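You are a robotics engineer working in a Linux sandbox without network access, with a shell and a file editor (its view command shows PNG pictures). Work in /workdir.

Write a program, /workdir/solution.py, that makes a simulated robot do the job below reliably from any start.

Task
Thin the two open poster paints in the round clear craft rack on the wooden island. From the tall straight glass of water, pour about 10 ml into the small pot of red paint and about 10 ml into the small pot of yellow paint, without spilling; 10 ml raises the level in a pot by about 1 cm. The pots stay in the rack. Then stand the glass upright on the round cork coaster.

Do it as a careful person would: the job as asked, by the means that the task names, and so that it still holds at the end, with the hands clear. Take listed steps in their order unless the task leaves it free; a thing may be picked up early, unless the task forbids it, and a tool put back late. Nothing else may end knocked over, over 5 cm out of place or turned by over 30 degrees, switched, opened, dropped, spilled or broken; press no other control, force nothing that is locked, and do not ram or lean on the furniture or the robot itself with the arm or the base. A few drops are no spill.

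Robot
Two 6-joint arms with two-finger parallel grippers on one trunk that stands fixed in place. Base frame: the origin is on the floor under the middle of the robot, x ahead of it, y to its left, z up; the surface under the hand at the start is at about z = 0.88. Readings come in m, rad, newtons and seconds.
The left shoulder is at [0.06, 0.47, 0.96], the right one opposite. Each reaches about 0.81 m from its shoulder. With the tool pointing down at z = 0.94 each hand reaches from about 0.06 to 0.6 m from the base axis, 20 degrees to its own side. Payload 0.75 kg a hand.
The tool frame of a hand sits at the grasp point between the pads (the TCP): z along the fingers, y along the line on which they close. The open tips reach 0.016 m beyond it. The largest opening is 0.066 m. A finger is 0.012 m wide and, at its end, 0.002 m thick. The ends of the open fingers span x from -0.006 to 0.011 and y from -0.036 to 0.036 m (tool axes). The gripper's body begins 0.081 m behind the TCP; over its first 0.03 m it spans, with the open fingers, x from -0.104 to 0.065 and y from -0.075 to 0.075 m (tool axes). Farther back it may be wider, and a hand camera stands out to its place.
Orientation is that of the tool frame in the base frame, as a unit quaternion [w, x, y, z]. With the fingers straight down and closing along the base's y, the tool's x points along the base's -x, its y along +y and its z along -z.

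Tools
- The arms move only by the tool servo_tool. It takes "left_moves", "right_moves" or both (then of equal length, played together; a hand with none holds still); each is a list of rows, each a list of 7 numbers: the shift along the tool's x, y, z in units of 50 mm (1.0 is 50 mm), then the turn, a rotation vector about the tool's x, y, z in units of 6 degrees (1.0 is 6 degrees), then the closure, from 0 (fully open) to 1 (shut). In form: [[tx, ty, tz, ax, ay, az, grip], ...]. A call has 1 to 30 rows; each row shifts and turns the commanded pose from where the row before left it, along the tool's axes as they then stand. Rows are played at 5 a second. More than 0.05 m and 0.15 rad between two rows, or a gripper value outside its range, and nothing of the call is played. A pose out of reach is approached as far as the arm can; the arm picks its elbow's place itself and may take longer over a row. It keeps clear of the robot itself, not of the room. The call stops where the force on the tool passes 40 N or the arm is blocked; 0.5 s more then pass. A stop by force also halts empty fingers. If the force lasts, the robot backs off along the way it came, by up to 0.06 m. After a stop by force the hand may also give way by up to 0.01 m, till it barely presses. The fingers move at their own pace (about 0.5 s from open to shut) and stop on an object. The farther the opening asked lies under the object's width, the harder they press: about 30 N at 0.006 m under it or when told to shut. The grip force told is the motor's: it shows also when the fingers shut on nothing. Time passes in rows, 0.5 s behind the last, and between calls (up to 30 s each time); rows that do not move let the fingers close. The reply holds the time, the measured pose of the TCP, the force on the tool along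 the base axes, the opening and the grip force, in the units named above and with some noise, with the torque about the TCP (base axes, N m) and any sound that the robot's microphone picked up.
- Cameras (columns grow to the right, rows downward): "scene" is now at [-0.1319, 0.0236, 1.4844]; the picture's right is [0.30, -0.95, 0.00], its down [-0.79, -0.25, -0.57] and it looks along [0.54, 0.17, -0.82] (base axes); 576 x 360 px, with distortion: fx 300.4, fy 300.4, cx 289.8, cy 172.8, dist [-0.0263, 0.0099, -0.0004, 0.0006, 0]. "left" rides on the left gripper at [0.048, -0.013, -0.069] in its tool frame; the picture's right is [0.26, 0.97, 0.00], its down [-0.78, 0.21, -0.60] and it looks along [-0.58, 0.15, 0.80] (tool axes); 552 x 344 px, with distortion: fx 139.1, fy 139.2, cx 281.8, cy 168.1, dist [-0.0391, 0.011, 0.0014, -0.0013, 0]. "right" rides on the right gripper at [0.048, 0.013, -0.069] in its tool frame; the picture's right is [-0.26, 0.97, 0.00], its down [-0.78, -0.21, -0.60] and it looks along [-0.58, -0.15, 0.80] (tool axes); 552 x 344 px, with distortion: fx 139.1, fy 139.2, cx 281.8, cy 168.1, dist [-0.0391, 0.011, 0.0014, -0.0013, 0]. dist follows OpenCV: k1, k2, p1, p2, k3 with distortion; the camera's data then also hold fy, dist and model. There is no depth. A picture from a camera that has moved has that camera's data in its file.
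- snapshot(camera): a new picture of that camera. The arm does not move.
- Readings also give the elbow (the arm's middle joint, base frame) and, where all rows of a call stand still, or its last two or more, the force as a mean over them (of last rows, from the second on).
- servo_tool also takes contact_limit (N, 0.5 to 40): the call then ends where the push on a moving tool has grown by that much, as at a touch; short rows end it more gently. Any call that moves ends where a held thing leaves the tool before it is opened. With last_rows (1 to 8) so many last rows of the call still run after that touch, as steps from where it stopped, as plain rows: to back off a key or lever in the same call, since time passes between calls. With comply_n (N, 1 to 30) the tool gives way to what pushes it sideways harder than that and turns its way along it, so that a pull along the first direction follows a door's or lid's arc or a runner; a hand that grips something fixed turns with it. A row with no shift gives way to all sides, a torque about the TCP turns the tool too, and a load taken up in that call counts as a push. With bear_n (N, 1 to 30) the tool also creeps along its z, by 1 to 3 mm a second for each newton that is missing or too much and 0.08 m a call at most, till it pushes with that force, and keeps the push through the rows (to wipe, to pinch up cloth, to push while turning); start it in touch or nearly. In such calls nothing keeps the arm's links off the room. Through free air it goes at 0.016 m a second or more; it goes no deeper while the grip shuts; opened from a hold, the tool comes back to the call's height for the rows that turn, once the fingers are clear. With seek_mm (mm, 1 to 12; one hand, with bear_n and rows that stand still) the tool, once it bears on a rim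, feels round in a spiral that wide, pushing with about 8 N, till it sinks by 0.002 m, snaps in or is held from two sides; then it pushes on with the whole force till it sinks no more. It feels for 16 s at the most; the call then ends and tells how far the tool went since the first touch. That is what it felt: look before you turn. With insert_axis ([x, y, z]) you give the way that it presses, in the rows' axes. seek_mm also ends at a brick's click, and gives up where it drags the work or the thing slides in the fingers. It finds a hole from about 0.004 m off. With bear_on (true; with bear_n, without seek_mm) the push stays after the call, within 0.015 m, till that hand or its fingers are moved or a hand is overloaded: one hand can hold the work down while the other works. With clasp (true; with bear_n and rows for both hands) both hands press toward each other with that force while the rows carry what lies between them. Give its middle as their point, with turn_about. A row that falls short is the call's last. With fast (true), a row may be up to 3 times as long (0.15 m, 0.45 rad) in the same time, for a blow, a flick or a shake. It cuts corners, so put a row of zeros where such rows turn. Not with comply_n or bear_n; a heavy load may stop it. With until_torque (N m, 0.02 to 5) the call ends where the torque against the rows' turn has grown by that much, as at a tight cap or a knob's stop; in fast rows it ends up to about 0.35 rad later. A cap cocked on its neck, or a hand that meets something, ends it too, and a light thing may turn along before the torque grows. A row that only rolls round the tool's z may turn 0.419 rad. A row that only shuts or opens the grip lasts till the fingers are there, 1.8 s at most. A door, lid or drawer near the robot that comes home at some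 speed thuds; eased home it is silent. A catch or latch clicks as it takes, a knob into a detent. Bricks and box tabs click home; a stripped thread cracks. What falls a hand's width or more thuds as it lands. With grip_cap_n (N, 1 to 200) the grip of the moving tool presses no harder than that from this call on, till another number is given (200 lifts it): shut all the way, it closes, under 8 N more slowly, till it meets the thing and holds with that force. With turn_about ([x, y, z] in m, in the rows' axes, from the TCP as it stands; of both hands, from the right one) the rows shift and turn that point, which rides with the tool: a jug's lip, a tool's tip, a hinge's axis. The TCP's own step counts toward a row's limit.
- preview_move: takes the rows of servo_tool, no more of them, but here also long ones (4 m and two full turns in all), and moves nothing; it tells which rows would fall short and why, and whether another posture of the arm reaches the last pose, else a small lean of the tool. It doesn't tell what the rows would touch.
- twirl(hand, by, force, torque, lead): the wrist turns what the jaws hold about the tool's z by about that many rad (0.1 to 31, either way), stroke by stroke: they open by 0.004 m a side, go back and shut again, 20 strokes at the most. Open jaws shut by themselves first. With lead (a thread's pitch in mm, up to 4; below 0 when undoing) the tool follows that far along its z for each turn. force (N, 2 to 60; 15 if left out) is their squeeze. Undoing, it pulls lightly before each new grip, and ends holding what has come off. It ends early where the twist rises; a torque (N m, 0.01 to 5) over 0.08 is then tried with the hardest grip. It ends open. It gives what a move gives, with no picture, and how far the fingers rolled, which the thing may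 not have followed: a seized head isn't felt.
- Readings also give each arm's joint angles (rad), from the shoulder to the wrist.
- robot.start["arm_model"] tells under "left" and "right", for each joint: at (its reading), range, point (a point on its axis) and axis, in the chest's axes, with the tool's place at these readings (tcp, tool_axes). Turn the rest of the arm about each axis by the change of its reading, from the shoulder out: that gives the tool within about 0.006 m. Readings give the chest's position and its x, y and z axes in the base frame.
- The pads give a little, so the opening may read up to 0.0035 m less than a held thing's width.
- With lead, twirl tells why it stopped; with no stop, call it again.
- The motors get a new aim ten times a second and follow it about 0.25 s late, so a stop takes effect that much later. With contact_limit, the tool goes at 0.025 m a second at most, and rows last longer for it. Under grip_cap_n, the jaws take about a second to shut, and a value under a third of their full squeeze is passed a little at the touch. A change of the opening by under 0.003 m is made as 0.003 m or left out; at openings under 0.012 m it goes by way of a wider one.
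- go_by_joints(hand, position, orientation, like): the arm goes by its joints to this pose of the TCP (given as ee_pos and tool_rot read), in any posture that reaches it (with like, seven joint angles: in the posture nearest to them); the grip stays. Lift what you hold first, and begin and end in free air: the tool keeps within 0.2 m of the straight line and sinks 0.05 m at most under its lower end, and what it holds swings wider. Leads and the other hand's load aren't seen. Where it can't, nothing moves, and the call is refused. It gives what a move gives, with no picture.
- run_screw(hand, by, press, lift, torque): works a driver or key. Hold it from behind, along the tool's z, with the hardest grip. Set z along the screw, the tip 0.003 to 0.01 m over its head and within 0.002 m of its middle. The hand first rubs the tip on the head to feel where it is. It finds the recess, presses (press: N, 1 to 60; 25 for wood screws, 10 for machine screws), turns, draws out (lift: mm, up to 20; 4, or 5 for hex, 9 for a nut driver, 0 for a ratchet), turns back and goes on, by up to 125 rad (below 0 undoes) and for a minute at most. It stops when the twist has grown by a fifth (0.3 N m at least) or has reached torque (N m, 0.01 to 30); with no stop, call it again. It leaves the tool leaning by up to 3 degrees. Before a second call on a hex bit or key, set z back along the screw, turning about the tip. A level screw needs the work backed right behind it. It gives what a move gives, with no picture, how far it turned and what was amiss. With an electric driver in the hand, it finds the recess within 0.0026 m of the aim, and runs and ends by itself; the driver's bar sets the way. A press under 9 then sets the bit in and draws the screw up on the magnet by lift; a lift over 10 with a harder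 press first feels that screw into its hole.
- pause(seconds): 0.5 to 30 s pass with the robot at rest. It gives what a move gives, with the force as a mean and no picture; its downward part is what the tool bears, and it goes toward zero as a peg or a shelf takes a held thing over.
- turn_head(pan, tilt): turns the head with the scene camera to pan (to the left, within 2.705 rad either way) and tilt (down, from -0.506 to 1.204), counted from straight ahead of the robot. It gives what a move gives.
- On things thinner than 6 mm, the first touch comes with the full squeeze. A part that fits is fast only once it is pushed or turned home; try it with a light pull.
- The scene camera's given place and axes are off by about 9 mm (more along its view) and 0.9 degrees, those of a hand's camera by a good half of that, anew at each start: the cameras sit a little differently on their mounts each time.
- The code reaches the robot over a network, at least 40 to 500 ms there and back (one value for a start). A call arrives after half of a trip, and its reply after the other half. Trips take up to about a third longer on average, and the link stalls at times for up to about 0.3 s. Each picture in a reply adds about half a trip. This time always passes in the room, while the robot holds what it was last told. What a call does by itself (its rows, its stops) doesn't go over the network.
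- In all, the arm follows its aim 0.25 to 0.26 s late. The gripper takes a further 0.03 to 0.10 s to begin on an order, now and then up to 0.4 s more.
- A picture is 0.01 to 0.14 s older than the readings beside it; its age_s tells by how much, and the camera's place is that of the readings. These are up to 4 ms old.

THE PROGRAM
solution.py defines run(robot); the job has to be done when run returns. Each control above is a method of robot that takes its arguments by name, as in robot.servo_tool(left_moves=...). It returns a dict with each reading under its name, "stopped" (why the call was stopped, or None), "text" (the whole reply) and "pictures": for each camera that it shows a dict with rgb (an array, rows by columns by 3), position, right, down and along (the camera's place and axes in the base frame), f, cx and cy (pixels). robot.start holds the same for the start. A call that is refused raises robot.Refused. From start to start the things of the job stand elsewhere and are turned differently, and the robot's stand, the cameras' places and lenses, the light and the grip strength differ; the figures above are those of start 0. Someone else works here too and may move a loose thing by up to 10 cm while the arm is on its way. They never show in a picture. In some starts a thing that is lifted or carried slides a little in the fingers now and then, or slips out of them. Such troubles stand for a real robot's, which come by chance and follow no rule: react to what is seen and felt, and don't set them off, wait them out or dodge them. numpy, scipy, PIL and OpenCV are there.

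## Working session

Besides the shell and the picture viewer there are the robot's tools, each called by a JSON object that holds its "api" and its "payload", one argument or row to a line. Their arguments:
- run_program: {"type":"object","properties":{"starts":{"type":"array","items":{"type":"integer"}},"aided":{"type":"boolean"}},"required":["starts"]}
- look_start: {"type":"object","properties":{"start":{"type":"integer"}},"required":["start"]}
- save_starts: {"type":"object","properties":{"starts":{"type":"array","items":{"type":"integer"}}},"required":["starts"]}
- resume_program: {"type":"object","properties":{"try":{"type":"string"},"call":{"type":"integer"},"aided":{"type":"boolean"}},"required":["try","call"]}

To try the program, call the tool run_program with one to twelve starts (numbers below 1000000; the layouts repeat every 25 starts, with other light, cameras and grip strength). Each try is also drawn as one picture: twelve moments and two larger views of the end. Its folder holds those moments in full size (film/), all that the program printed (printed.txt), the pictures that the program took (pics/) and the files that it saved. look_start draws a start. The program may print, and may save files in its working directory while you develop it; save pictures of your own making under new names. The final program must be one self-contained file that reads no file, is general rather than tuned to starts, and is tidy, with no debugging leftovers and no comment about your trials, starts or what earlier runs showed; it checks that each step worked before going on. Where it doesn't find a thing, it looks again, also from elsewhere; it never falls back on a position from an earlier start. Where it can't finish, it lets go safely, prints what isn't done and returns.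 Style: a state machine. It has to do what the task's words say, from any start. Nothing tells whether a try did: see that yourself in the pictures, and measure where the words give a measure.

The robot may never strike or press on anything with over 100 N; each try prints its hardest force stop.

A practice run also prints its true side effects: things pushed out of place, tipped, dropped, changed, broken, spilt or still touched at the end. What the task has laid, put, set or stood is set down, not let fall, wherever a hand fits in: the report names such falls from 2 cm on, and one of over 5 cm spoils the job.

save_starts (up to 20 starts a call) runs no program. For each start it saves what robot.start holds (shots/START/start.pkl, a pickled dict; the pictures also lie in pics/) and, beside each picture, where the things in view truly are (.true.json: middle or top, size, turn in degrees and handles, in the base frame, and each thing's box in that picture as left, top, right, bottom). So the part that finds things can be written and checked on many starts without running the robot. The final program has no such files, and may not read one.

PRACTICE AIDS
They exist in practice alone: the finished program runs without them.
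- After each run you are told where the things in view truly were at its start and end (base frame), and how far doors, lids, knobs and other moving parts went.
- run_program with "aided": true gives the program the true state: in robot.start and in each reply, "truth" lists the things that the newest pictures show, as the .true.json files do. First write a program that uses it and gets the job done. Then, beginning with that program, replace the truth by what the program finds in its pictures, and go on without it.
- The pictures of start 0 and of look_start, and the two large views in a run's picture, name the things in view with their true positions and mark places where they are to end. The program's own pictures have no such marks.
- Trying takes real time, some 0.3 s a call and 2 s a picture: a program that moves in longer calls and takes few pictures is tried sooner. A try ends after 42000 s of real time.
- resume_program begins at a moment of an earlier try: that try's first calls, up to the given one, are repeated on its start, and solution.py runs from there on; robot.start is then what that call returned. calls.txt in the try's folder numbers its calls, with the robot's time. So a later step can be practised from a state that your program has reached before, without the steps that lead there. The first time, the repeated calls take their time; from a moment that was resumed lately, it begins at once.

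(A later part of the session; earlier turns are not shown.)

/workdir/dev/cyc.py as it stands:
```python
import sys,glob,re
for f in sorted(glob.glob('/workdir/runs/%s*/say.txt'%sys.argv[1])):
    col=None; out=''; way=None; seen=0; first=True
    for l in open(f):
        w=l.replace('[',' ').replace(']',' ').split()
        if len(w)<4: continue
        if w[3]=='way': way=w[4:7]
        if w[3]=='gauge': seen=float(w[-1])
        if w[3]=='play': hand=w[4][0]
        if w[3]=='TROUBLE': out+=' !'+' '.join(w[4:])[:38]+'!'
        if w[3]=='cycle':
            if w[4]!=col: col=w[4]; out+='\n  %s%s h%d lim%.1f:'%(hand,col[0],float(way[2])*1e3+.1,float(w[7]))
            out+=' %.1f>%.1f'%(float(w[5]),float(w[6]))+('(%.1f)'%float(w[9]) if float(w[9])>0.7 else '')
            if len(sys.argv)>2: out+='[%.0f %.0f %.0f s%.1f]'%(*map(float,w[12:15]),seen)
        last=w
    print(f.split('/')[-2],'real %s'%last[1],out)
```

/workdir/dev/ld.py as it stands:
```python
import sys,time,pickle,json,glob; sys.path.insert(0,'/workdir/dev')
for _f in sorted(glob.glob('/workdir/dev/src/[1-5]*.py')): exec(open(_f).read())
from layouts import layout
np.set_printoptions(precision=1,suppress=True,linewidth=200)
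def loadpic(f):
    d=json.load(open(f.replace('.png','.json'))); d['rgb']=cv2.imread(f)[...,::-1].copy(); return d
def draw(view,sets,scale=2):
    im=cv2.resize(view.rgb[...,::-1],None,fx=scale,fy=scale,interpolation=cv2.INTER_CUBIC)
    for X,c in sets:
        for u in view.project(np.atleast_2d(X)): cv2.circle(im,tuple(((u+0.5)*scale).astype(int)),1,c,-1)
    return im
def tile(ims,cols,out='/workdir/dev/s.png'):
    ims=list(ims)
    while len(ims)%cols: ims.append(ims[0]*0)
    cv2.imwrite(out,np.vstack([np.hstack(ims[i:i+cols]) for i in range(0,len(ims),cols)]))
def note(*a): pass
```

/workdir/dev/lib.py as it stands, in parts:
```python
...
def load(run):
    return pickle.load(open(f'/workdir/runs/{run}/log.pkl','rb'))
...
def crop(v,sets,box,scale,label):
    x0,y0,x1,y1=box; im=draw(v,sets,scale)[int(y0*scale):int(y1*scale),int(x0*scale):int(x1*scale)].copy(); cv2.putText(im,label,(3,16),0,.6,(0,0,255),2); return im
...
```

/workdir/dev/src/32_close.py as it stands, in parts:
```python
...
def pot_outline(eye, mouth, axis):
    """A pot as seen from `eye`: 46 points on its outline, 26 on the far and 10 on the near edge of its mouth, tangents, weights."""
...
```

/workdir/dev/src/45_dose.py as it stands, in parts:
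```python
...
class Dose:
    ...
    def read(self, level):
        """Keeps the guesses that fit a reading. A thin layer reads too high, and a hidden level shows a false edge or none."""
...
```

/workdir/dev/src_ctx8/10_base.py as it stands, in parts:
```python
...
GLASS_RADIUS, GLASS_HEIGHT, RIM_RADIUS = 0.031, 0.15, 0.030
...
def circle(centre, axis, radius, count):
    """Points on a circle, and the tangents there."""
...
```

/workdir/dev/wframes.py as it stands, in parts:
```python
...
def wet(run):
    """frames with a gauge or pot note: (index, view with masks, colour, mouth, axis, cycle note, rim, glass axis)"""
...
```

```bash
cd /workdir/dev; sed -i "s/h%d lim%.1f:'%(hand,col\[0\],float(way\[2\])\*1e3+.1,float(w\[7\]))/h%d:'%(hand,col[0],float(way[2])*1e3+.1)/; s/out+=' %.1f>%.1f'%(float(w\[5\]),float(w\[6\]))+/out+=' %.1f>%.1f\/%d'%(float(w[5]),float(w[6]),float(w[8])*10+.5)+/" cyc.py; python cyc.py 024 | cut -c1-330; tail -32 ../runs/024_start111/say.txt | cut -c1-200
```

```text
024_start100 real 2636 
  lr h18: 70.5>10.5/0 72.7>10.5/0 74.9>10.4/0 77.1>9.9/1 79.2>8.2/1(2.2) 79.9>5.4/3(5.4) 79.7>6.2/6(7.7) 79.9>5.1/10(9.9)
  ry h15: 70.5>11.0/0 72.7>11.2/0 74.9>11.2/0 77.1>11.1/1 79.3>11.1/0 81.5>9.6/0(1.1) 82.7>5.0/1(5.2) 82.5>3.3/3(7.6) 82.7>2.9/8(8.8)
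024_start102 real 3476 
  lr h18: 70.5>11.5/0 72.7>11.8/0 74.9>10.1/1(0.8) 76.4>9.9/1(1.8) 77.6>10.0/0(2.8) 78.2>9.6/0(2.4) 79.5>9.7/1(3.3) 80.1>10.1/0(2.5) 81.5>10.2/0(2.8) 82.6>10.1/0(1.8) 84.8>8.6/1(3.3) 85.1>8.9/0(3.6) 85.9>7.3/1(4.5) 86.9>3.7/3(7.4) !the glass does not stand where it was ! !the rack or the standing glass was not! !the hand's camer
024_start103 real 3396 
  lr h18: 70.5>9.9/0 72.7>10.0/0 74.9>10.2/1 77.1>10.2/0 79.3>8.6/0(0.9) 80.7>6.9/0(2.9) 81.1>5.6/0(4.5) 81.8>4.3/7(7.7) 81.5>4.4/8(9.4)
  ry h18: 70.5>11.6/0 72.7>11.9/0 74.9>11.5/0 77.1>11.7/0 79.3>7.9/1(2.8) 79.6>7.5/0(4.5) 80.3>4.6/1(6.7) 79.7>2.9/3(8.2) 79.9>3.0/6(9.0)
024_start105 real 2640 
  lr h18: 70.5>10.6/0 72.7>10.5/0 74.9>9.5/1 76.6>5.7/1(4.5) 76.7>3.1/9(7.8) 76.3>2.9/7(8.9)
  ry h18: 70.5>11.5/0 72.7>11.3/0 74.9>11.3/0 77.1>8.9/0(2.1) 77.9>6.0/1(5.4) 77.7>3.7/2(7.5) 78.1>3.5/7(8.9)
024_start106 real 987  !the red pot was lost from sight! !the red pot was lost from sight! !the red pot was lost from sight! !the red pot was lost from sight! !the red pot was lost from sight! !the red pot was lost from sight! !the red pot was lost from sight! !the red pot was lost from sight! !the red pot was lost from sight! !
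024_start109 real 678  !the right arm was stopped: stopped in ! !the glass is not in the fingers! !the rack or the standing glass was not! !the rack or the standing glass was not! !the rack or the standing glass was not! !the rack or the standing glass was not! !the rack or the standing glass was not! !the rack or the standing g
024_start110 real 2942 
  lr h18: 70.5>10.7/0 72.7>10.5/1 74.9>10.5/0 77.1>8.0/1(2.2) 77.9>5.1/0(5.3) 77.8>3.1/3(7.4) 78.1>3.8/3(8.6) 77.5>3.7/3(7.3) 79.7>0.0/10(10.2)
  ry h15: 70.5>11.3/0 72.7>11.2/0 74.9>11.2/0 77.1>10.2/0(0.7) 78.8>8.5/0(2.7) 79.2>5.2/0(5.6) 79.1>4.0/3(7.3) 79.7>0.0/12(10.3)
024_start111 real all  !the held glass was not made out!
024_start113 real 3194 
  lr h18: 70.5>10.7/0 72.7>10.7/0 !the lip is no longer over the red pot! 72.7>10.8/0 !the lip is no longer over the red pot! 72.7>10.6/0 74.9>10.6/0 77.1>9.6/0 78.8>4.4/3(6.0) 78.0>3.2/8(7.9) 78.2>0.0/10(10.1)
  ry h18: 70.5>11.7/0 72.7>11.5/0 74.9>11.9/0 77.1>10.8/0 78.8>9.0/0(2.6) 79.3>7.5/0(4.3) 80.0>5.7/1(6.3) 79.6>5.9/3(7.4) 80.4>5.0/8(9.2)
024_start114 real 2822 
  lr h15: 70.5>10.2/0 72.7>10.1/1 74.9>10.1/1 77.1>8.7/0(1.0) 78.4>9.2/0(1.5) 79.9>5.6/3(5.3) 79.6>7.7/7(7.6) 79.8>0.0/11(10.7) !no bare place on the table can be reac!
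  ry h18: 70.5>11.9/0 72.7>11.8/0 74.9>11.7/0 77.1>11.9/0 79.3>9.3/0(2.0) 80.2>6.1/3(5.8) 79.8>3.7/5(7.9) 79.8>3.7/7(9.0)
024_start115 real 4246  !the red pot was lost from sight!
  lr h18: 70.5>8.9/0 72.7>9.6/0 74.9>6.0/1(2.1) 75.7>4.6/1(4.6) 75.9>4.1/2(6.4) 75.1>3.7/4(6.8) !the level in the red pot does not show! !the glass slid in the fingers! !the glass slid in the fingers! !the red pot was lost from sight! !the red pot was lost from sight! !the red pot was lost from sight! !the glass slid in the fing
  ry h15: 70.5>11.4/0 72.7>11.6/0 74.9>11.4/0 77.1>11.2/0 79.3>7.1/-1(3.9) 78.7>5.6/1(5.8) 78.9>4.7/2(7.0) 79.9>2.7/11(9.4)
024_start116 real 2853 
  lr h18: 70.5>10.4/0 72.7>10.3/0 74.9>10.3/0 77.1>9.8/0 79.2>7.2/0(3.0) 79.3>5.5/3(5.3) 79.5>5.9/6(7.5) 79.7>3.6/10(9.8)
  ry h18: 70.5>11.7/0 72.7>11.3/0 74.9>11.2/0 77.1>11.3/0 79.3>10.0/0(1.4) 80.7>9.0/0(2.9) 81.0>5.8/0(5.5) 81.1>4.2/1(7.2) 81.7>2.7/9(9.4)
  37.5   81 #55 rim [ 459.181 -285.167 1017.667] [-3.271 -1.233] 0.447 True
  37.5   81 #56 aside [-4.176 -1.806 15.695]
  40.6   85 #58 play right 5 [-0.019  0.342  1.953  1.464  1.368  0.812] [-6.458 -9.021 -3.129  5.522  2.884 -2.268] 0.066 None
  41.8   88 #60 play right 3 [-0.016  0.354  1.953  1.468  1.374  0.819] [-4.783 -8.501 -1.453 10.541 -2.453 -7.609] 0.066 None
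  41.8   92 #63 rim [ 460.44  -279.626 1017.28 ] [-2.915  0.657] 0.366 True
  41.8   92 #64 aside [-0.531  1.487  1.87 ]
  46.8  100 #66 play right 4 [-0.016  0.358  1.955  1.471  1.379  0.815] [ -4.783  -4.501   0.547  13.541   2.547 -11.609] 0.061 None
  46.8  102 #69 hold [38.122  0.724 -9.21 ] [ 56.     -1.135 -12.065] 0.34
  46.8  104 #72 hold [-3.039  1.249 -0.226] [56.669 -1.379 -8.337] 0.337
  46.8  107 #75 hold [38.149  0.752 -9.266] [ 55.982  -1.051 -12.155] 0.339
  46.8  107 #76 TROUBLE the held glass was not made out
  46.8  107 #77 STATE recover
  50.4  113 #79 play right 6 [-0.014  0.298  1.932  1.438  1.389  0.915] [ -2.783  33.143  10.893   5.126   3.038 -10.739] 0.062 None
  53.2  126 #81 play right 11 [-0.138  0.246  1.703  1.361  1.534  1.18 ] [-1.521 39.493 16.738 -0.701 -0.603 -4.272] 0.059 None
  53.2  128 #84 hold [15.645  0.517 -7.283] [ 56.001  -0.427 -12.103] 0.573
  53.2  128 #85 STATE choose
  53.2  128 #86 STATE stand_aside
  53.2  128 #87 Traceback (most recent call last):
  File "solution.py", line 1626, in run
    try: Job(_Proxy(robot)).run()
         ~~~~~~~~~~~~~~~~~~~~~~^^
  File "solution.py", line 1133, in run
    state = self.give_up if steps == MOST_STEPS else state()
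                                                     ~~~~~^^
  File "solution.py", line 1298, in stand_aside
    spots = np.vstack([self.home, self.bare]) + world.offset
            ~~~~~~~~~^^^^^^^^^^^^^^^^^^^^^^^^
    return _nx.concatenate(arrs, 0, dtype=dtype, casting=casting)
           ~~~~~~~~~~~~~~~^^^^^^^^^^^^^^^^^^^^^^^^^^^^^^^^^^^^^^^
ValueError: all the input array dimensions except for the concatenation axis must match exactly, but along dimension 1, the array at index 0 has size 1 and the array at index 1 has size 3
```

```bash
cd /workdir/dev; grep -n "TROUBLE" ../runs/024_start109/say.txt | head -2; awk '/STATE take/{p=1} p{print} /TROUBLE/{exit}' ../runs/024_start109/say.txt | grep -v "rim\|aside \[" | tail -42 | cut -c1-190
```

```text
44:  65.5  167 #78 TROUBLE the right arm was stopped: stopped in row 8 (right hand): the held thing left the tool; the commanded pose is now the measured one
46:  65.5  167 #80 TROUBLE the glass is not in the fingers
   7.6   12 #14 STATE take
   7.6   14 #15 pourer yellow {'right': np.float64(0.006176298846705228), 'left': np.float64(0.007317756915563871)}
   7.6   15 #16 stance Stance(azimuth=np.float64(1.3089969389957472), flip=np.float64(1.0), before=array([0.191, 0.235, 1.959, 1.662, 1.083, 0.974]), above=array([0.346, 0.231, 1.704, 1.577,
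   7.6   15 #17 route right [-0.016 -0.19   1.15   0.017  1.902 -0.009] [array([0.139, 0.011, 1.529, 0.825, 1.288, 1.86 ])]
  17.9   24 #19 play right 17 [ 0.07  -0.094  1.344  0.412  1.595  0.932] [-11.207  -7.269  -2.003   8.045   6.247  -7.69 ] 0.066 None
  22.3   29 #21 play right 17 [0.15  0.005 1.534 0.812 1.288 1.862] [ -8.915  -7.864  -1.506   4.09    6.495 -12.38 ] 0.066 None
  22.3   31 #23 mount right [ 41.781  12.38  -63.684]
  22.3   31 #25 sight [ -7.371 -13.602  -4.961] [-0.398 -5.552] 0.458 True
  22.3   32 #26 stance Stance(azimuth=np.float64(1.3089969389957472), flip=np.float64(1.0), before=array([0.158, 0.209, 1.998, 1.648, 1.111, 0.962]), above=array([0.32 , 0.196, 1.754, 1.578,
  22.3   32 #27 route right [0.15  0.005 1.534 0.812 1.288 1.862] [array([0.158, 0.209, 1.998, 1.648, 1.111, 0.962])]
  28.2   39 #29 play right 11 [0.166 0.208 1.991 1.644 1.108 0.967] [-0.462 -6.898 -8.423  0.032  3.66   2.879] 0.066 None
  33.4   49 #34 play right 8 [0.223 0.271 2.    1.759 1.094 0.887] [-3.079 -8.272 -3.36   0.408  3.716  0.094] 0.066 None
  36.5   56 #40 play right 4 [0.26  0.291 1.97  1.758 1.049 0.906] [-3.193 -8.201 12.362 12.498  5.524 -4.545] 0.066 None
  40.3   64 #46 play right 4 [0.288 0.314 1.941 1.763 1.019 0.887] [-2.379 -6.998  7.807  5.296  7.674 -1.888] 0.066 None
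  45.0   74 #52 play right 6 [0.333 0.356 1.911 1.801 0.984 0.869] [ 0.127 -5.709  7.6    8.003  7.956 -4.919] 0.066 None
  52.6   93 #58 play right 4 [0.333 0.358 1.904 1.796 0.981 0.878] [ 0.127 -3.709  0.6    3.003  4.956  4.081] 0.059 None
  52.6   98 #61 hold [ 38.586  -1.489 -10.541] [ 55.979   0.283 -12.208] 0.464
  55.8  102 #63 play right 5 [0.333 0.316 1.894 1.747 0.963 0.953] [ 0.127 42.249 12.948  2.355  1.453 -6.885] 0.059 None
  55.8  104 #66 hold [ 38.454  -1.15  -10.83 ] [ 55.897   0.604 -12.567] 0.464
  60.4  111 #68 play right 13 [0.332 0.194 1.791 1.583 0.942 1.229] [-0.873 41.902 12.603 -0.451  2.213 -7.633] 0.059 None
  60.4  114 #71 hold [ 38.348  -1.031 -10.905] [ 56.      0.623 -12.099] 0.534
  60.4  114 #72 STATE choose
  60.4  114 #73 STATE stand_aside
  60.4  114 #74 relay [ 0.333 -0.134  0.876] 0.023 74
  60.4  115 #75 route right [0.332 0.194 1.791 1.583 0.942 1.229] [array([ 0.326, -0.   ,  1.948,  1.393,  1.19 ,  1.153]), array([0.434, 0.084, 1.915, 1.44 , 1.327, 1.168])]
  65.5  167 #77 play right 8 [ 0.321 -0.007  1.941  1.4    1.192  1.15 ] [ 0.767 25.683 -7.523  6.56  -3.374 -0.814] 0.0 stopped in row 8 (right hand): the held thing left the tool; the comm
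  65.5  167 #78 TROUBLE the right arm was stopped: stopped in row 8 (right hand): the held thing left the tool; the commanded pose is now the measured one
```

```bash
cd /workdir/dev; grep -l "left the tool" ../runs/*/say.txt; for f in $(grep -l "left the tool" ../runs/*/say.txt); do echo $f; grep -B5 -m1 "left the tool" $f | grep "play\|STATE" | cut -c1-170; done; python - <<'E'
exec(open('lib.py').read())
L=load('024_start109')
for e in L[55:79]:
    if e[0]=='servo_tool': r=e[2]; print(r['t'],r['right_gripper_force'],r['right_finger_gap'],r['right_ee_pos'],r['right_ft_force']); last=r
print(last['text'][:900])
E
```

```text
../runs/018_start24/say.txt
../runs/022_start4/say.txt
../runs/022_start7/say.txt
../runs/024_start109/say.txt
../runs/018_start24/say.txt
  50.5   76 #62 play left 4 [ 1.103  0.545  1.583 -2.046  0.667 -0.949] [  5.184  -7.267  -6.379  10.54   -0.546 -16.144] 0.059 None
  52.9   81 #67 play left 6 [ 1.101  0.517  1.564 -1.972  0.637 -1.03 ] [ 3.184 50.702  9.707  8.93  -0.589 -1.951] 0.059 None
  56.5  100 #72 play left 15 [ 1.101  0.424  1.491 -1.778  0.6   -1.274] [0. 0. 0. 0. 0. 0.] 0.0 stopped in row 10 (left hand): the held thing left the tool; the commande
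../runs/022_start4/say.txt
 184.3  829 #278 play right 4 [-0.005 -0.017  2.538 -1.588 -1.541 -2.543] [ 4.142 -7.495 -0.275 11.914 -0.912  1.859] 0.058 None
 186.6  834 #283 play right 5 [-0.005 -0.099  2.517 -1.607 -1.543 -2.424] [ 4.142 21.332 12.564  4.187  5.234 -2.978] 0.058 None
 190.5  868 #288 play right 14 [-0.007 -0.264  2.429 -1.611 -1.55  -2.183] [  2.142  54.007  48.544   7.166  11.252 -86.95 ] 0.0 stopped in row 10 (right hand): the held 
../runs/022_start7/say.txt
 303.1 1060 #419 play right 4 [0.401 0.318 1.974 1.497 1.449 0.927] [-3.011 -3.807 -8.148 -0.864  4.036 -0.386] 0.059 None
 305.6 1067 #424 play right 5 [0.401 0.274 1.953 1.471 1.449 1.004] [-3.011 37.745  4.282 -9.92  -8.837  1.227] 0.059 None
 309.5 1095 #429 play right 13 [0.401 0.169 1.878 1.461 1.475 1.169] [ -3.011  58.044  34.207   5.382  -9.018 -65.937] 0.0 stopped in row 9 (right hand): the held thing l
../runs/024_start109/say.txt
  60.4  114 #72 STATE choose
  60.4  114 #73 STATE stand_aside
  65.5  167 #77 play right 8 [ 0.321 -0.007  1.941  1.4    1.192  1.15 ] [ 0.767 25.683 -7.523  6.56  -3.374 -0.814] 0.0 stopped in row 8 (right hand): the held thing lef
52.6 33.2 0.0592 [0.4806, -0.1531, 0.986] [-7.4, -2.4, 2.8]
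55.8 33.2 0.0592 [0.4793, -0.1544, 1.0024] [1.9, -0.2, -13.7]
60.4 33.0 0.0592 [0.4793, -0.1545, 1.0769] [3.0, 1.1, -11.8]
65.5 25.4 0.0 [0.3778, -0.1717, 1.0974] [-1.1, 0.0, -0.7]
t: 65.5
left_ee_pos: [0.3631, 0.4701, 1.2475]
left_tool_rot: [0.142, 0.0, 0.99, 0.001]
left_ft_force: [-1.4, -1.1, -2.9]
left_ft_torque: [-0.03, -0.17, 0.0]
left_finger_gap: 0.066
left_gripper_force: 0.1
left_joint angles: [0.002, -0.188, 0.0, 1.143, -0.002, 1.902, 0.0]
left_elbow: [0.062, 0.4701, 1.2659]
right_ee_pos: [0.3778, -0.1717, 1.0974]
right_tool_rot: [-0.398, 0.522, 0.607, 0.448]
right_ft_force: [-1.1, 0.0, -0.7]
right_ft_torque: [0.18, 0.03, 0.02]
right_finger_gap: 0.0
right_gripper_force: 25.4
right_joint angles: [0.321, -0.007, 0.0, 1.941, 1.4, 1.192, 1.15]
right_elbow: [0.115, -0.452, 1.26]
right joints allow a turn about the tool's z of: [1.92, -4.189]
chest position: [0.0, 0.0001, 0.96]
chest axes: [[1.0, 0.0, 0.0], [0.0, 1.0, 0.0], [0.0, 0.0, 1.0]]
head pan, tilt: [-0.051, 0.852]
stopped in row 8 (right hand): the held thing left the tool; the commanded pose is now the m
```

View /workdir/runs/024_start109/film.png

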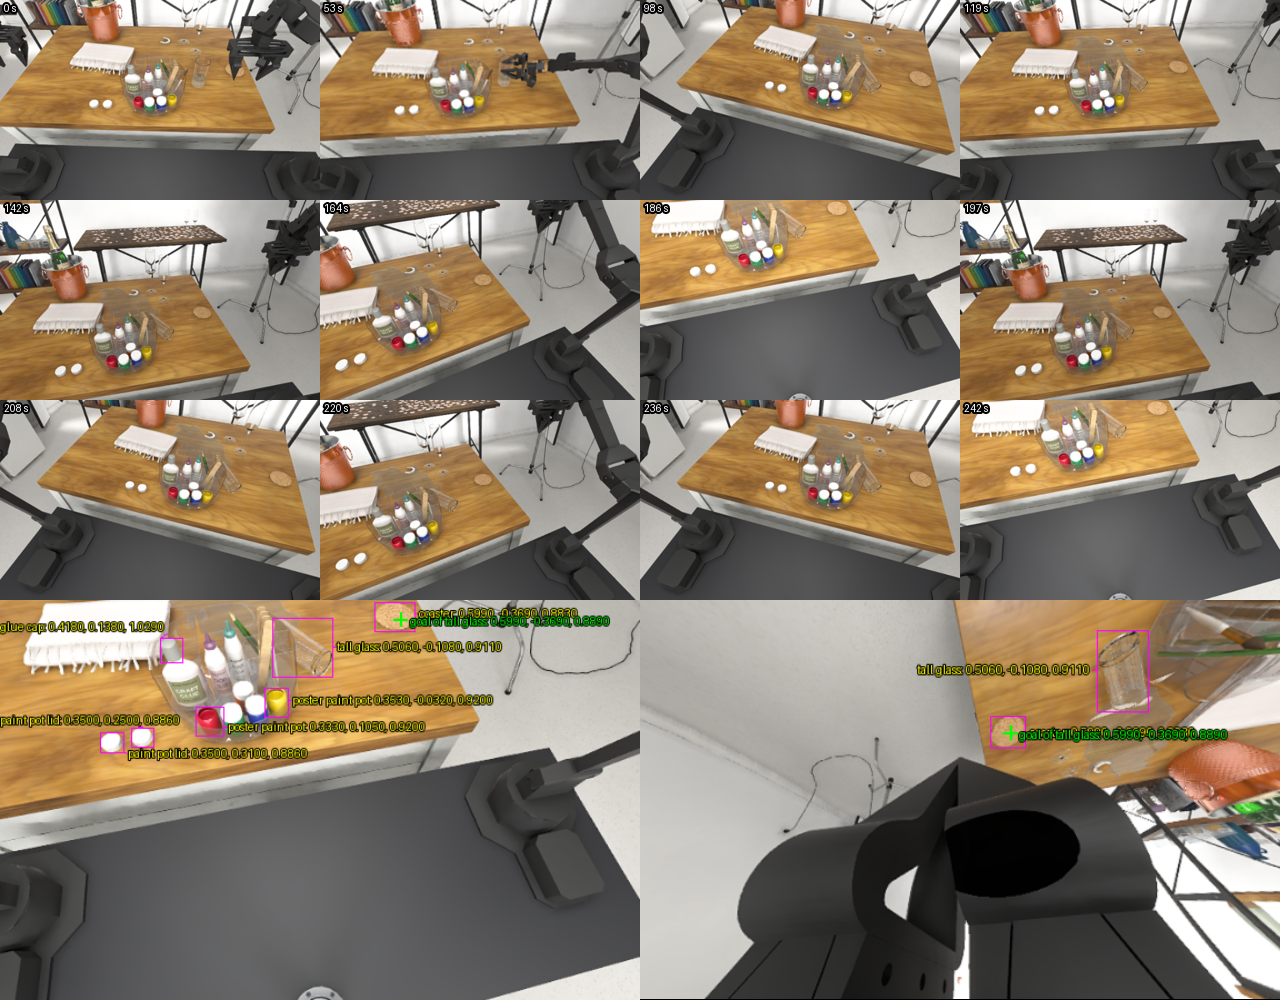

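```bash
cd /workdir/dev; awk '/STATE aim/{p=1} p{print} /TROUBLE/{exit}' ../runs/024_start102/say.txt | grep -v "STATE\|play" | cut -c1-150 | head -48; cat > gv.py <<'E'
__name__="lib"; exec(open("/workdir/dev/gtest.py").read())
run=sys.argv[1]; A=wet(run); F=[f for f in A if f['i'] in [int(a) for a in sys.argv[3:]]]
print([(f['kind'][0],f['i']) for f in A])
sc=float(sys.argv[2])
tile([crop(f['v'],[(pot_outline(f['v'].place,f['m'],f['ax'])[0][::2],(0,255,0)),(circle(f['rim'],f['ga'],RIM_RADIUS,16)[0],(255,0,0))],(60,0,500,300),sc,str(f['i'])) for f in F],int(1700/440/sc))
E
```

```text
  76.7  150 #90 way 12.0 -70.0 0.018 -1.0 4.943
  76.7  150 #91 route left [ 1.141  0.155  1.827 -1.765  0.524 -1.15 ] [array([ 0.84 ,  0.031,  1.895, -1.722, -0.424, -1.073]), array([ 0.223, -0.294
  89.3  178 #100 hold [ 39.132  -0.369 -12.873] [ 55.681  -0.404 -13.5  ] 0.653
  89.3  178 #101 sight pot [-39.113  -6.237 -14.337] 0.329
  89.3  178 #102 sight pot [-39.305  -5.289 -12.272] 0.329
  92.7  186 #107 hold [ 39.124  -0.319 -13.105] [ 55.709  -0.281 -13.388] 0.643
  92.7  186 #108 sight pot [-41.245  -3.02  -10.769] 0.439
  92.7  187 #109 way 4.0 -70.0 0.018 -1.0 4.944
  99.2  202 #114 hold [ 38.91   -0.846 -11.884] [ 55.567  -0.474 -13.959] 0.622
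  99.2  202 #115 pot red [388.8   262.122 937.129] [1.82  0.435] 0.646
  99.2  202 #116 miss [-18.459  15.572  52.652]
 102.2  209 #121 hold [ 38.898  -1.08  -11.774] [ 55.555  -0.654 -14.001] 0.622
 102.2  209 #122 pot red [390.732 262.482 940.205] [4.115 0.574] 0.732
 102.2  209 #123 miss [-5.096  2.36  20.465]
 104.6  215 #128 hold [ 39.021  -0.584 -12.941] [ 55.622  -0.265 -13.745] 0.631
 104.6  216 #129 pot red [391.706 262.561 940.825] [3.807 0.776] 0.683
 104.6  216 #130 miss [-0.446  0.312  7.1  ]
 107.0  222 #135 hold [ 39.017  -0.741 -12.892] [ 55.626  -0.346 -13.729] 0.649
 107.0  222 #136 pot red [390.706 255.199 932.339] [0.147 4.534] 0.39
 107.0  222 #137 miss [1.596 4.764 9.498]
 111.1  236 #144 hold [ 38.962  -0.504 -13.272] [ 55.612  -0.338 -13.785] 0.641
 111.1  237 #145 pot red [392.675 259.409 940.755] [ 1.01  -1.264] 0.463
 111.1  237 #146 miss [-2.062 -3.93  -6.307]
 115.0  250 #153 hold [ 38.471  -0.259 -14.557] [ 55.149   0.023 -15.536] 0.633
 115.0  250 #154 pot red [391.898 255.613 931.679] [-1.826  1.215] 0.451
 115.0  250 #155 miss [ 2.369  4.117 11.636]
 119.0  264 #162 hold [ 38.424  -0.205 -14.636] [ 55.154  -0.113 -15.519] 0.637
 119.0  264 #163 pot red [392.659 257.298 936.455] [-0.436 -2.979] 0.488
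 119.0  264 #164 miss [-0.86  -1.782 -0.954]
 122.5  278 #172 hold [ 38.378  -0.213 -14.681] [ 55.108   0.097 -15.681] 0.631
 122.5  278 #173 gauge [393.922 260.63  940.381] [-0.095 -0.624] 0.439
 122.5  278 #174 cycle red 70.5 11.467 0.0 0.0 0.0 74.941 65.289 [-0.546 -4.454 -4.24 ]
 129.3  298 #187 hold [ 38.419  -0.247 -14.753] [ 55.092   0.207 -15.735] 0.633
 129.3  298 #188 gauge [395.134 262.377 939.506] [-0.095 -0.624] 0.451
 129.3  298 #189 cycle red 72.7 11.806 0.127 0.009 0.014 76.131 66.076 [-1.839 -2.428  1.579]
 136.5  339 #202 hold [ 38.371  -0.299 -14.812] [ 55.07    0.019 -15.814] 0.648
 136.5  339 #203 gauge [395.229 264.192 940.591] [-0.095 -0.624] 0.439
 136.5  339 #204 cycle red 74.9 10.08 0.521 0.054 0.811 73.457 65.821 [-0.736 -2.626 -1.706]
 139.9  457 #211 hold [ 38.362  -0.248 -14.784] [ 55.04    0.043 -15.92 ] 0.651
 139.9  458 #212 gauge [395.163 264.206 939.977] [-0.095 -0.624] 0.439
 139.9  458 #213 cycle red 76.4 9.884 0.729 0.092 1.839 73.788 65.793 [-0.072 -2.382 -1.571]
 143.4  597 #220 hold [ 38.287  -0.279 -14.826] [ 55.037   0.079 -15.928] 0.658
 143.4  597 #221 gauge [395.59  264.878 940.903] [-0.095 -0.624] 0.415
 143.4  597 #222 cycle red 77.6 9.981 1.285 0.022 2.75 74.584 65.634 [-0.5   -3.054 -2.497]
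 150.9  826 #235 hold [ 38.224  -0.265 -14.886] [ 55.027   0.074 -15.963] 0.641
 150.9  826 #236 gauge [396.028 265.529 941.147] [-0.095 -0.624] 0.488
 150.9  826 #237 cycle red 78.2 9.597 0.852 -0.026 2.36 75.744 65.792 [-0.516 -0.39  -1.566]
 154.7  919 #244 hold [ 38.273  -0.311 -14.94 ] [ 55.022  -0.055 -15.981] 0.639
```

```bash
cd /workdir/dev; python gv.py 024_start102 1.28 113 127 134 171 210 234
```

```text
[('p', 113), ('p', 120), ('p', 127), ('p', 134), ('p', 143), ('p', 152), ('p', 161), ('g', 171), ('g', 186), ('g', 201), ('g', 210), ('g', 219), ('g', 234), ('g', 243), ('g', 252), ('g', 261), ('g', 270), ('g', 279), ('g', 288), ('g', 297), ('g', 306)]
```

View /workdir/dev/s.png

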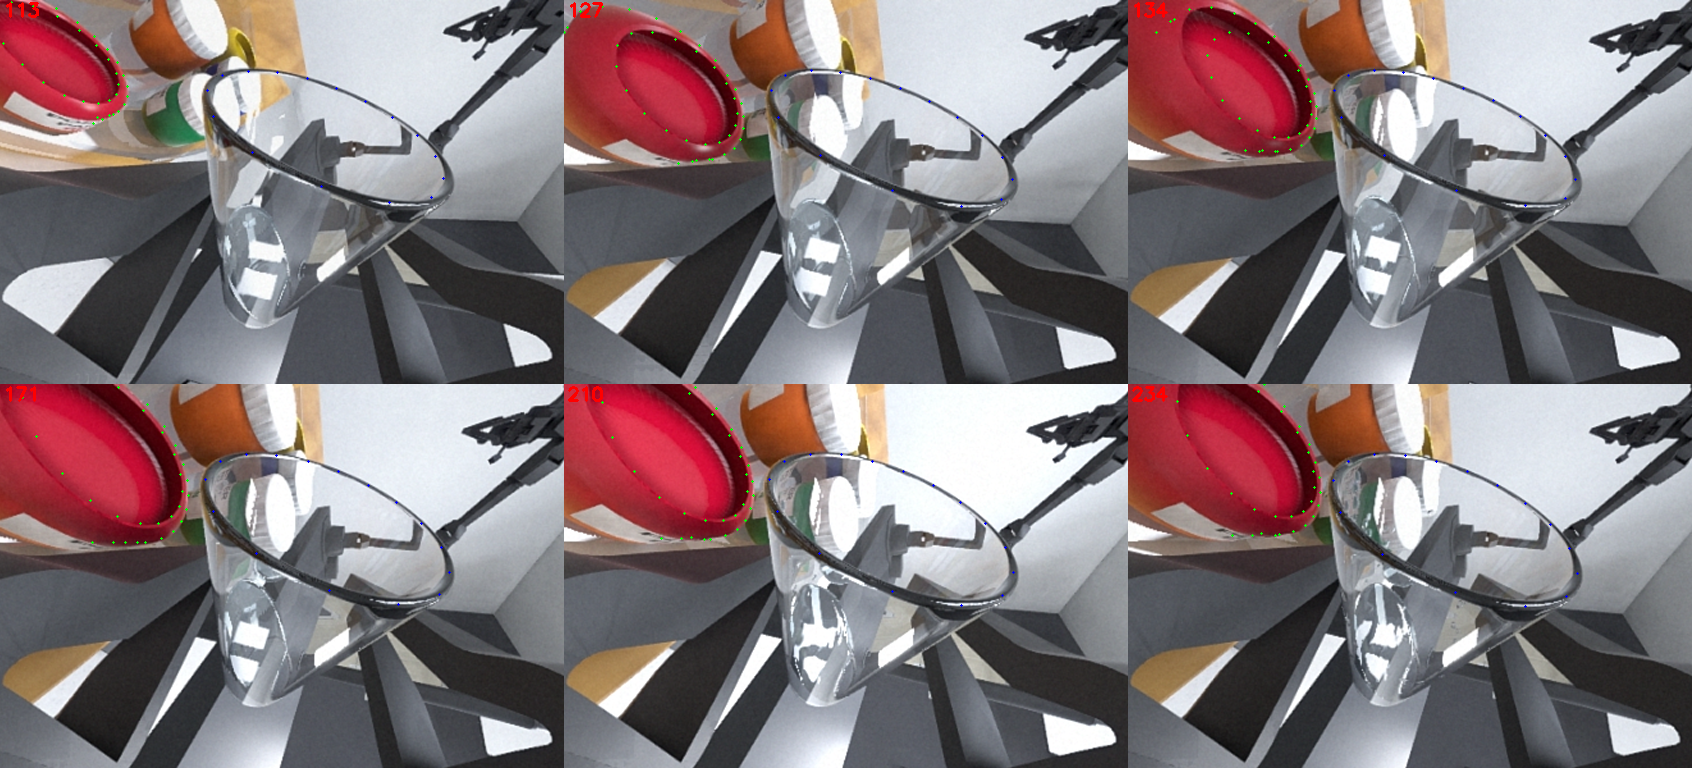

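```bash
cd /workdir/dev; for s in 106 115; do awk '/STATE aim/{p=1} p{print} /TROUBLE/{n++; if(n==2) exit}' ../runs/024_start$s/say.txt | grep  "way\|pot\|miss\|borne\|gauge" | cut -c1-120 | head -24; echo; done; sed -n 30,253p src/40_plan.py
```

```text
 126.2  257 #190 way 16.0 -75.0 0.018 -1.0 5.441
 136.2  277 #199 sight pot [10.725 -3.846 12.411] 0.683
 136.2  278 #200 way 16.0 -75.0 0.018 -1.0 5.338
 140.7  287 #206 pot red [453.039 159.727 953.719] [-0.694  0.749] 0.512
 140.7  287 #207 miss [-12.608  14.97   60.34 ]
 143.3  294 #213 pot red [454.392 158.944 951.633] [ 0.222 -2.241] 0.39
 143.3  294 #214 miss [-3.617  2.895 28.287]
 145.4  299 #220 pot red [455.829 156.927 947.122] [ 0.99  -3.892] 0.366
 145.4  299 #221 miss [-2.164  2.792 12.316]
 148.4  307 #229 pot red [454.79  144.309 939.836] [ 4.356 -1.654] 0.22
 148.4  307 #230 TROUBLE the red pot was lost from sight
 153.8  319 #241 way 12.0 -75.0 0.018 -1.0 5.39
 156.5  325 #248 sight pot [-2.727 -6.455 -0.999] 0.427
 156.5  326 #249 way 12.0 -75.0 0.018 -1.0 5.568
 161.5  336 #255 pot red [454.078 143.204 933.682] [3.834 2.273] 0.293
 161.5  336 #256 TROUBLE the red pot was lost from sight

 140.8  301 #190 way 12.0 -75.0 0.018 -1.0 5.004
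 150.6  322 #199 sight pot [ 6.716  4.302 -4.713] 0.841
 150.6  323 #200 way 12.0 -75.0 0.018 -1.0 5.373
 155.9  356 #206 pot red [334.047 153.108 941.769] [-2.47  -0.991] 0.78
 155.9  356 #207 miss [-6.973 19.505 61.173]
 158.9  484 #213 pot red [332.231 152.032 942.32 ] [-2.553 -0.306] 0.61
 158.9  484 #214 miss [-0.834  2.522 25.724]
 161.5  585 #220 pot red [331.266 151.231 942.913] [-2.295 -0.011] 0.598
 161.5  585 #221 miss [0.927 0.41  8.807]
 163.7  641 #227 pot red [330.934 141.346 932.661] [-5.193  0.73 ] 0.402
 163.7  641 #228 miss [ 1.045  9.692 11.798]
 166.0  720 #234 pot red [329.071 134.29  934.459] [ 5.979 -0.459] 0.195
 166.0  720 #235 TROUBLE the red pot was lost from sight
 171.6  881 #246 way 12.0 -70.0 0.018 -1.0 4.744
 174.4  892 #253 sight pot [-2.812 -6.027 -3.029] 0.829
 174.4  893 #254 way 12.0 -70.0 0.018 -1.0 4.744
 179.2  910 #260 pot red [332.485 147.806 941.587] [-3.149  0.011] 0.902
 179.2  910 #261 miss [-7.828 17.264 61.485]
 182.2  920 #267 pot red [330.4   146.745 942.175] [-1.968 -0.673] 0.549
 182.2  920 #268 miss [ 0.079  2.759 23.161]
 184.5  927 #274 pot red [329.404 145.735 941.467] [-2.655 -0.573] 0.537
 184.5  927 #275 miss [ 1.884  0.117 10.163]
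 186.5  934 #281 pot red [329.196 144.002 941.313] [ 0.852 -3.939] 0.488
 186.5  934 #282 miss [-0.98   3.421 -1.188]


def hand_points(hand, closed_by=0.0):
    """Points on the fingers, the gripper's body, the camera and its bracket, in the tool's frame."""
    fingers = ((16, -1, 9, 36), (5, -5, 11, 39), (-5, -9, 13, 43), (-20, -14, 17, 50), (-33, -19, 25, 56),
               (-45, -23, 24, 58), (-60, -20, 18, 58))
    points = [(x, s * (y - closed_by), z) for z, x0, x1, y in fingers for x in (x0, x1) for s in (1, -1)]
    points += [(x, y, z) for x in (-17, 15) for y in (-75, 75) for z in (-72, -95)]
    points += [(x, 13 * SIDE[hand] + y, z) for x, z in ((52, -60), (63, -72)) for y in (-10, 10)]
    points += [(x, y, z) for x, z in ((-105, -108), (-99, -90), (-75, -130), (-60, -85)) for y in (-28, 0, 28)]
    return np.array(points) * 1e-3


def glass_points(hold):
    depths = (0.0, 0.012, 0.024, 0.036, 0.048, 0.06, 0.075, 0.1, GLASS_HEIGHT)
    return np.vstack([circle(hold.rim - d * hold.axis, hold.axis, GLASS_RADIUS, 20)[0] for d in depths])


def post_distance(points, centre, radius, top):
    """Distance from an upright cylinder that stands on the table."""
    out, over = norm(points[..., :2] - centre[:2]) - radius, points[..., 2] - top
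    return np.hypot(np.maximum(out, 0), np.maximum(over, 0)) + np.minimum(np.maximum(out, over), 0)


class World:
    """Where the things were last seen. Pots are given by their mouths, the glass by its foot.

    The head's camera and each arm have errors of their own, so `shift` moves everything
    together to where a hand's camera finds one of the things.
    """

    def __init__(self, pots, rack_yaw):
        self.pots, self.glass, self.coaster = pots, None, None
        self.rack_axes = about(2, rack_yaw)
        self.pivot = at_height(pots["yellow"] - self.rack_axes @ RACK_YELLOW, TABLE)
        self.offset = np.zeros(3)

    def shift(self, by):
        self.offset, self.pivot = self.offset + by, self.pivot + by
        self.pots = {colour: pot + by for colour, pot in self.pots.items()}
        self.glass, self.coaster = (None if thing is None else thing + by for thing in (self.glass, self.coaster))

    def distance(self, points, without=()):
        """Distance from the nearest obstacle. What lies beyond the things of the job counts as one."""
        points = points - self.offset[2] * UP
        x, y, z = np.moveaxis(points, -1, 0)
        far = 0.1 + max(thing[0] for thing in (self.pivot, self.glass, self.coaster) if thing is not None)
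        before_divider = RACK_DIVIDER - (points - self.pivot) @ self.rack_axes[:, 0]
        parts = [z - TABLE,
                 np.maximum(z - TRUNK_TOP, x - self.offset[0] - TRUNK_FRONT),
                 np.maximum(z - LOOSE_LID_TOP, self.pivot[1] + RACK_RADIUS + 0.02 - y),
                 np.maximum(z - TALL_THINGS_TOP, far - x),
                 post_distance(points, self.pivot, RACK_RADIUS, RACK_FRONT_TOP),
                 np.maximum(post_distance(points, self.pivot, RACK_RADIUS, RACK_WALL_TOP), before_divider),
                 np.maximum(post_distance(points, self.pivot, RACK_RADIUS + 0.004, RACK_CONTENTS_TOP),
                            before_divider + 0.01)]
        parts += [post_distance(points, self.pivot + self.rack_axes @ lid, POT_RADIUS, LID_TOP) for lid in RACK_LIDS]
        parts += [post_distance(points, pot, POT_BORE, POT_TOP) for colour, pot in self.pots.items()
                  if colour not in without]
        if self.glass is not None and "glass" not in without:
            parts.append(post_distance(points, self.glass, GLASS_RADIUS, TABLE + GLASS_HEIGHT))
        return np.min(parts, 0)

    def clearance(self, hand, q, hold=None, without=()):
        """Least distance of the arm, and of the glass if it is held, from the obstacles."""
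        place, axes, wrist, elbow = forward(hand, q)
        points = hand_points(hand) if hold is None else np.vstack([hand_points(hand, 3), glass_points(hold)])
        tool = self.distance(place[..., None, :] + points @ np.swapaxes(axes, -1, -2), without) - AXES_ERROR * norm(points)
        spine = [wrist + f * (place - wrist) for f in (0.35, 0.18)]
        spine += [wrist + f * (elbow - wrist) for f in (0.0, 0.15, 0.3, 0.5, 0.75)]
        return np.minimum(tool.min(-1), self.distance(np.stack(spine, -2), without).min(-1) - 0.04)


def glass_frame(hold):
    """Axes of the held glass in the tool's frame: z along the glass, x the way the fingers point."""
    ahead = unit(across(UP, hold.axis))
    return np.column_stack([ahead, np.cross(hold.axis, ahead), hold.axis])


def standing_pose(hold, foot, azimuth):
    """Tool pose that has the held glass upright with its foot at a given place."""
    axes = about(2, azimuth) @ glass_frame(hold).T
    return foot + GLASS_HEIGHT * UP - axes @ hold.rim, axes


def stand_off(place, azimuth, distance):
    """A place on the slightly falling line along which the fingers come to the glass."""
    return place + distance * (0.45 * UP - heading(azimuth))


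def pouring_pose(hold, mouth, azimuth, spin, height, up=UP):
    """Tool pose that has the glass at the tilt for pouring, its lip over the near half of a pot's mouth."""
    swing = turn_onto(UP, up) @ about(2, azimuth)
    tipped = swing @ about(1, POUR_TILT)
    rim = mouth + np.multiply.outer(height, up) - LIP_BACK * swing[..., 0] - GLASS_RADIUS * tipped[..., 0]
    axes = tipped @ about(2, spin) @ glass_frame(hold).T
    return rim - axes @ hold.rim, axes


def tilt_of(hold, axes, up=UP):
    return angle_between(axes @ hold.axis, up)


def twist_of(hold, axes):
    """The share of the glass's weight that tries to swing it about the line between the pads."""
    return np.abs((np.cross(axes @ hold.axis, UP) * axes[..., 1]).sum(-1))


def roll_for(hold, axes, tilt, up=UP):
    """The least roll about the tool's z that gives the glass a tilt."""
    a, u = hold.axis, up @ axes
    rolled = np.arctan2(u[..., 0] * a[1] - u[..., 1] * a[0], u[..., 0] * a[0] + u[..., 1] * a[1])
    cosine = (np.cos(tilt) - a[2] * u[..., 2]) / (norm(a[:2]) * norm(u[..., :2]))
    return np.sign(rolled) * np.arccos(np.clip(cosine, -1, 1)) - rolled


def tilted(hold, axes, tilt, up=UP):
    return axes @ about(2, roll_for(hold, axes, tilt, up))


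def raised(hand, hold, place, axes, height):
    """A place on the way up from a pouring pose: straight up, then also back, which keeps the pot in the picture."""
    if height <= 0.02:
        return place + height * UP
    back = 0.5 * unit(across(axes[..., 2], UP)) + 0.3 * unit(across(axes @ hold.axis, UP))
    return drawn_in(hand, place + height * UP - (height - 0.02) * back, axes)


def past_finger(hand, place, axes, point):
    """How far a point lies on the open side of the lower finger's edge, as the hand's camera sees it."""
    eye, local = camera_place(hand), np.einsum("...i,...ij->...j", point - place, axes)
    local[..., 1], side = np.abs(local[..., 1]), np.sign(local[..., 1:2])
    eye = eye * np.concatenate([np.ones_like(side), side, np.ones_like(side)], -1)
    return ((local - eye) * unit(np.cross([0.024, 0.055, -0.045] - eye, [0.009, 0.033, 0.016] - eye))).sum(-1)


def plan_pours(world, hand, hold, colour):
    """The ways in which a hand can pour into a pot, the best first. The camera, which sits off centre, is on the low side."""
    spins, heights = SIDE[hand] * np.arange(70, 91, 5) * DEG, np.arange(0.012, 0.031, 0.003)
    azimuth, spin, height, flip = grid(np.arange(-120, 121, 4) * DEG, spins, heights, (1, -1)).T
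    mouth = world.pots[colour]
    place, axes = pouring_pose(hold, mouth, azimuth, spin, height)
    poses = ((0, READY_TILT), (0, POUR_TILT), (0, POUR_TILT + 4 * DEG), (0.04, READY_TILT), (HOVER_UP, HOVER_TILT))
    q, spare = inverse(hand, np.stack([raised(hand, hold, place, axes, rise) for rise, _ in poses]),
                       np.stack([tilted(hold, axes, tilt) for _, tilt in poses]), flip)
    shown = past_finger(hand, place, tilted(hold, axes, READY_TILT), mouth)
    usable = np.flatnonzero(handy(q, spare).all(0) & (np.abs(q - q[0]) < 1).all((0, 2)) & (shown > 0.008))
    q, spare, place, axes, shown = q[:, usable], spare[0, usable], place[usable], axes[usable], shown[usable]
    room = world.clearance(hand, q, hold, without=(colour, "glass"))
    room = np.minimum(room[:4].min(0), room[4] - 0.02)
    score = (np.minimum(room, 0.003) - 0.4 * (height[usable] - 0.012) + 0.007 - 0.008 * twist_of(hold, axes)
             - 0.3 * np.maximum(0.018 - shown, 0) - 0.1 * np.maximum(0.06 - spare, 0)
             - 0.1 * np.maximum(outreach(q[0])[1] - 0.63, 0) - 0.005 * np.maximum(0.6 - np.abs(q[0, :, 4]), 0))
    ways = [Pour(azimuth[i], spin[i], height[i], flip[i], hover, s)
            for i, hover, s, r in zip(usable, q[4], score, room) if r > 0]
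    return sorted(ways, key=lambda way: -way.score)


def plan_stances(world, hand, hold, foot):
    """The ways in which a hand can take the glass from a spot or set it down there, the best first."""
    azimuth, flip = grid(np.arange(-120, 121, 5) * DEG, (1, -1)).T
    place, axes = standing_pose(hold, foot, azimuth)
    places = np.stack([place, stand_off(place, azimuth, STAND_OFF), place + LIFT * UP])
    q, spare = inverse(hand, places, np.stack([axes] * 3), flip)
    usable = np.flatnonzero(handy(q, spare).all(0) & (np.abs(q - q[0]) < 1).all((0, 2)))
    room = world.clearance(hand, q[:, usable], without=("glass",)).min(0) + 0.005
    score = (np.minimum(room, 0.024) + 0.3 * np.clip(room - 0.024, 0, 0.02) - 0.02 * np.maximum(0.6 - np.abs(q[0, usable, 4]), 0)
             - 0.1 * np.maximum(0.06 - spare[0, usable], 0))
    ways = [Stance(azimuth[i], flip[i], q[1, i], q[2, i], s) for i, s, r in zip(usable, score, room) if r > 0.006]
    return sorted(ways, key=lambda way: -way.score)


def effort(a, b):
    """How long the way between two postures is. Bending the wrist over to its other side counts extra."""
    return norm((a - b) * [1.5, 1.5, 1.0, 0.6, 0.8, 0.5]) + 1.0 * (a[..., 4] * b[..., 4] < 0)


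def same_winding(a, b):
    """Whether the wrist gets from one posture to the other without turning the glass over."""
    return abs(a[3] + a[5] - b[3] - b[5]) < np.pi


def plan_route(world, hand, hold, start, goal):
    """Postures that lead from start to goal on straight lines in joint space, or None."""
    ends = np.stack([start, goal])
    end_places, end_room = forward(hand, ends)[0], world.clearance(hand, ends, hold)
    if hold is not None:
        end_axes = forward(hand, ends)[1]
        most_tilt = max(CARRY_TILT, tilt_of(hold, end_axes).max() + DEG)
        most_twist = max(MOST_TWIST, twist_of(hold, end_axes).max() + 0.03)

    def free(a, b):
        a, b = np.broadcast_arrays(np.atleast_2d(a), np.atleast_2d(b))
        q = a[:, None] + np.linspace(0, 1, 22)[1:-1, None] * (b - a)[:, None]
        places, axes = forward(hand, q)[:2]
        ok = np.ones(len(q), bool)
        if hold is not None:
            ok = ((tilt_of(hold, axes) < most_tilt) & (twist_of(hold, axes) < most_twist)).all(1)
        near_ends = (end_room - 0.008 + 0.2 * norm(places[ok][:, :, None] - end_places)).min(-1)
        ok[ok] = (world.clearance(hand, q[ok], hold) > np.minimum(near_ends, ROUTE_MARGIN)).all(1)
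        return ok

    if free(start, goal)[0]:
        return [goal]
    rng = np.random.default_rng(0)
    for spread in (0.12, 0.25, 0.5):
        vias = start + rng.uniform(-0.1, 1.1, (1000, 1)) * (goal - start) + spread * rng.normal(size=(1000, 6))
        vias -= [0, 0.15, 0.1, 0, 0, 0]
        vias = vias[((vias > JOINT_LOW + 0.15) & (vias < JOINT_HIGH - 0.15)).all(1)
                    & (vias[:, 2] > 0.95) & (vias[:, 2] < 2.5) & (np.abs(vias[:, 4]) > 0.25)]
        if hold is not None:
            axes = forward(hand, vias)[1]
            vias = vias[(tilt_of(hold, axes) < most_tilt) & (twist_of(hold, axes) < most_twist)]
        vias = vias[world.clearance(hand, vias, hold) > ROUTE_MARGIN]
        vias = vias[np.argsort(effort(start, vias) + effort(vias, goal))[:100]]
        out, home = free(start, vias), free(vias, goal)
        if (out & home).any():
            return [vias[out & home][0], goal]
        for via in vias[out][:6]:
            onward = vias[home][free(via, vias[home])]
            if len(onward):
                return [via, onward[0], goal]
    return None
```

```bash
cd /workdir/dev; grep -h " way " ../runs/024*/say.txt | awk '{print $6}' | sort | uniq -c | tr '\n' ' '; cat > gv2.py <<'E'
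__name__="lib"; exec(open("/workdir/dev/gtest.py").read())
sc=float(sys.argv[1]); ims=[]
for a in sys.argv[2:]:
    run,idx=a.split(':'); A=wet(run); 
    for k in idx.split(','):
        f=min(A,key=lambda f:abs(f['i']-int(k)))
        ims.append(crop(f['v'],[(pot_outline(f['v'].place,f['m'],f['ax'])[0][::2],(0,255,0)),(circle(f['rim'],f['ga'],RIM_RADIUS,16)[0],(255,0,0))],(20,0,360,220),sc,run[9:]+' '+str(f['i'])))
tile(ims,int(1700/340/sc))
E
python gv2.py 1.24 024_start106:204,211,218,227 024_start115:204,211,218,225 024_start100:120,140 024_start103:220 024_start116:220
```

```text
     33 -70.0      34 -75.0      16 75.0 
```

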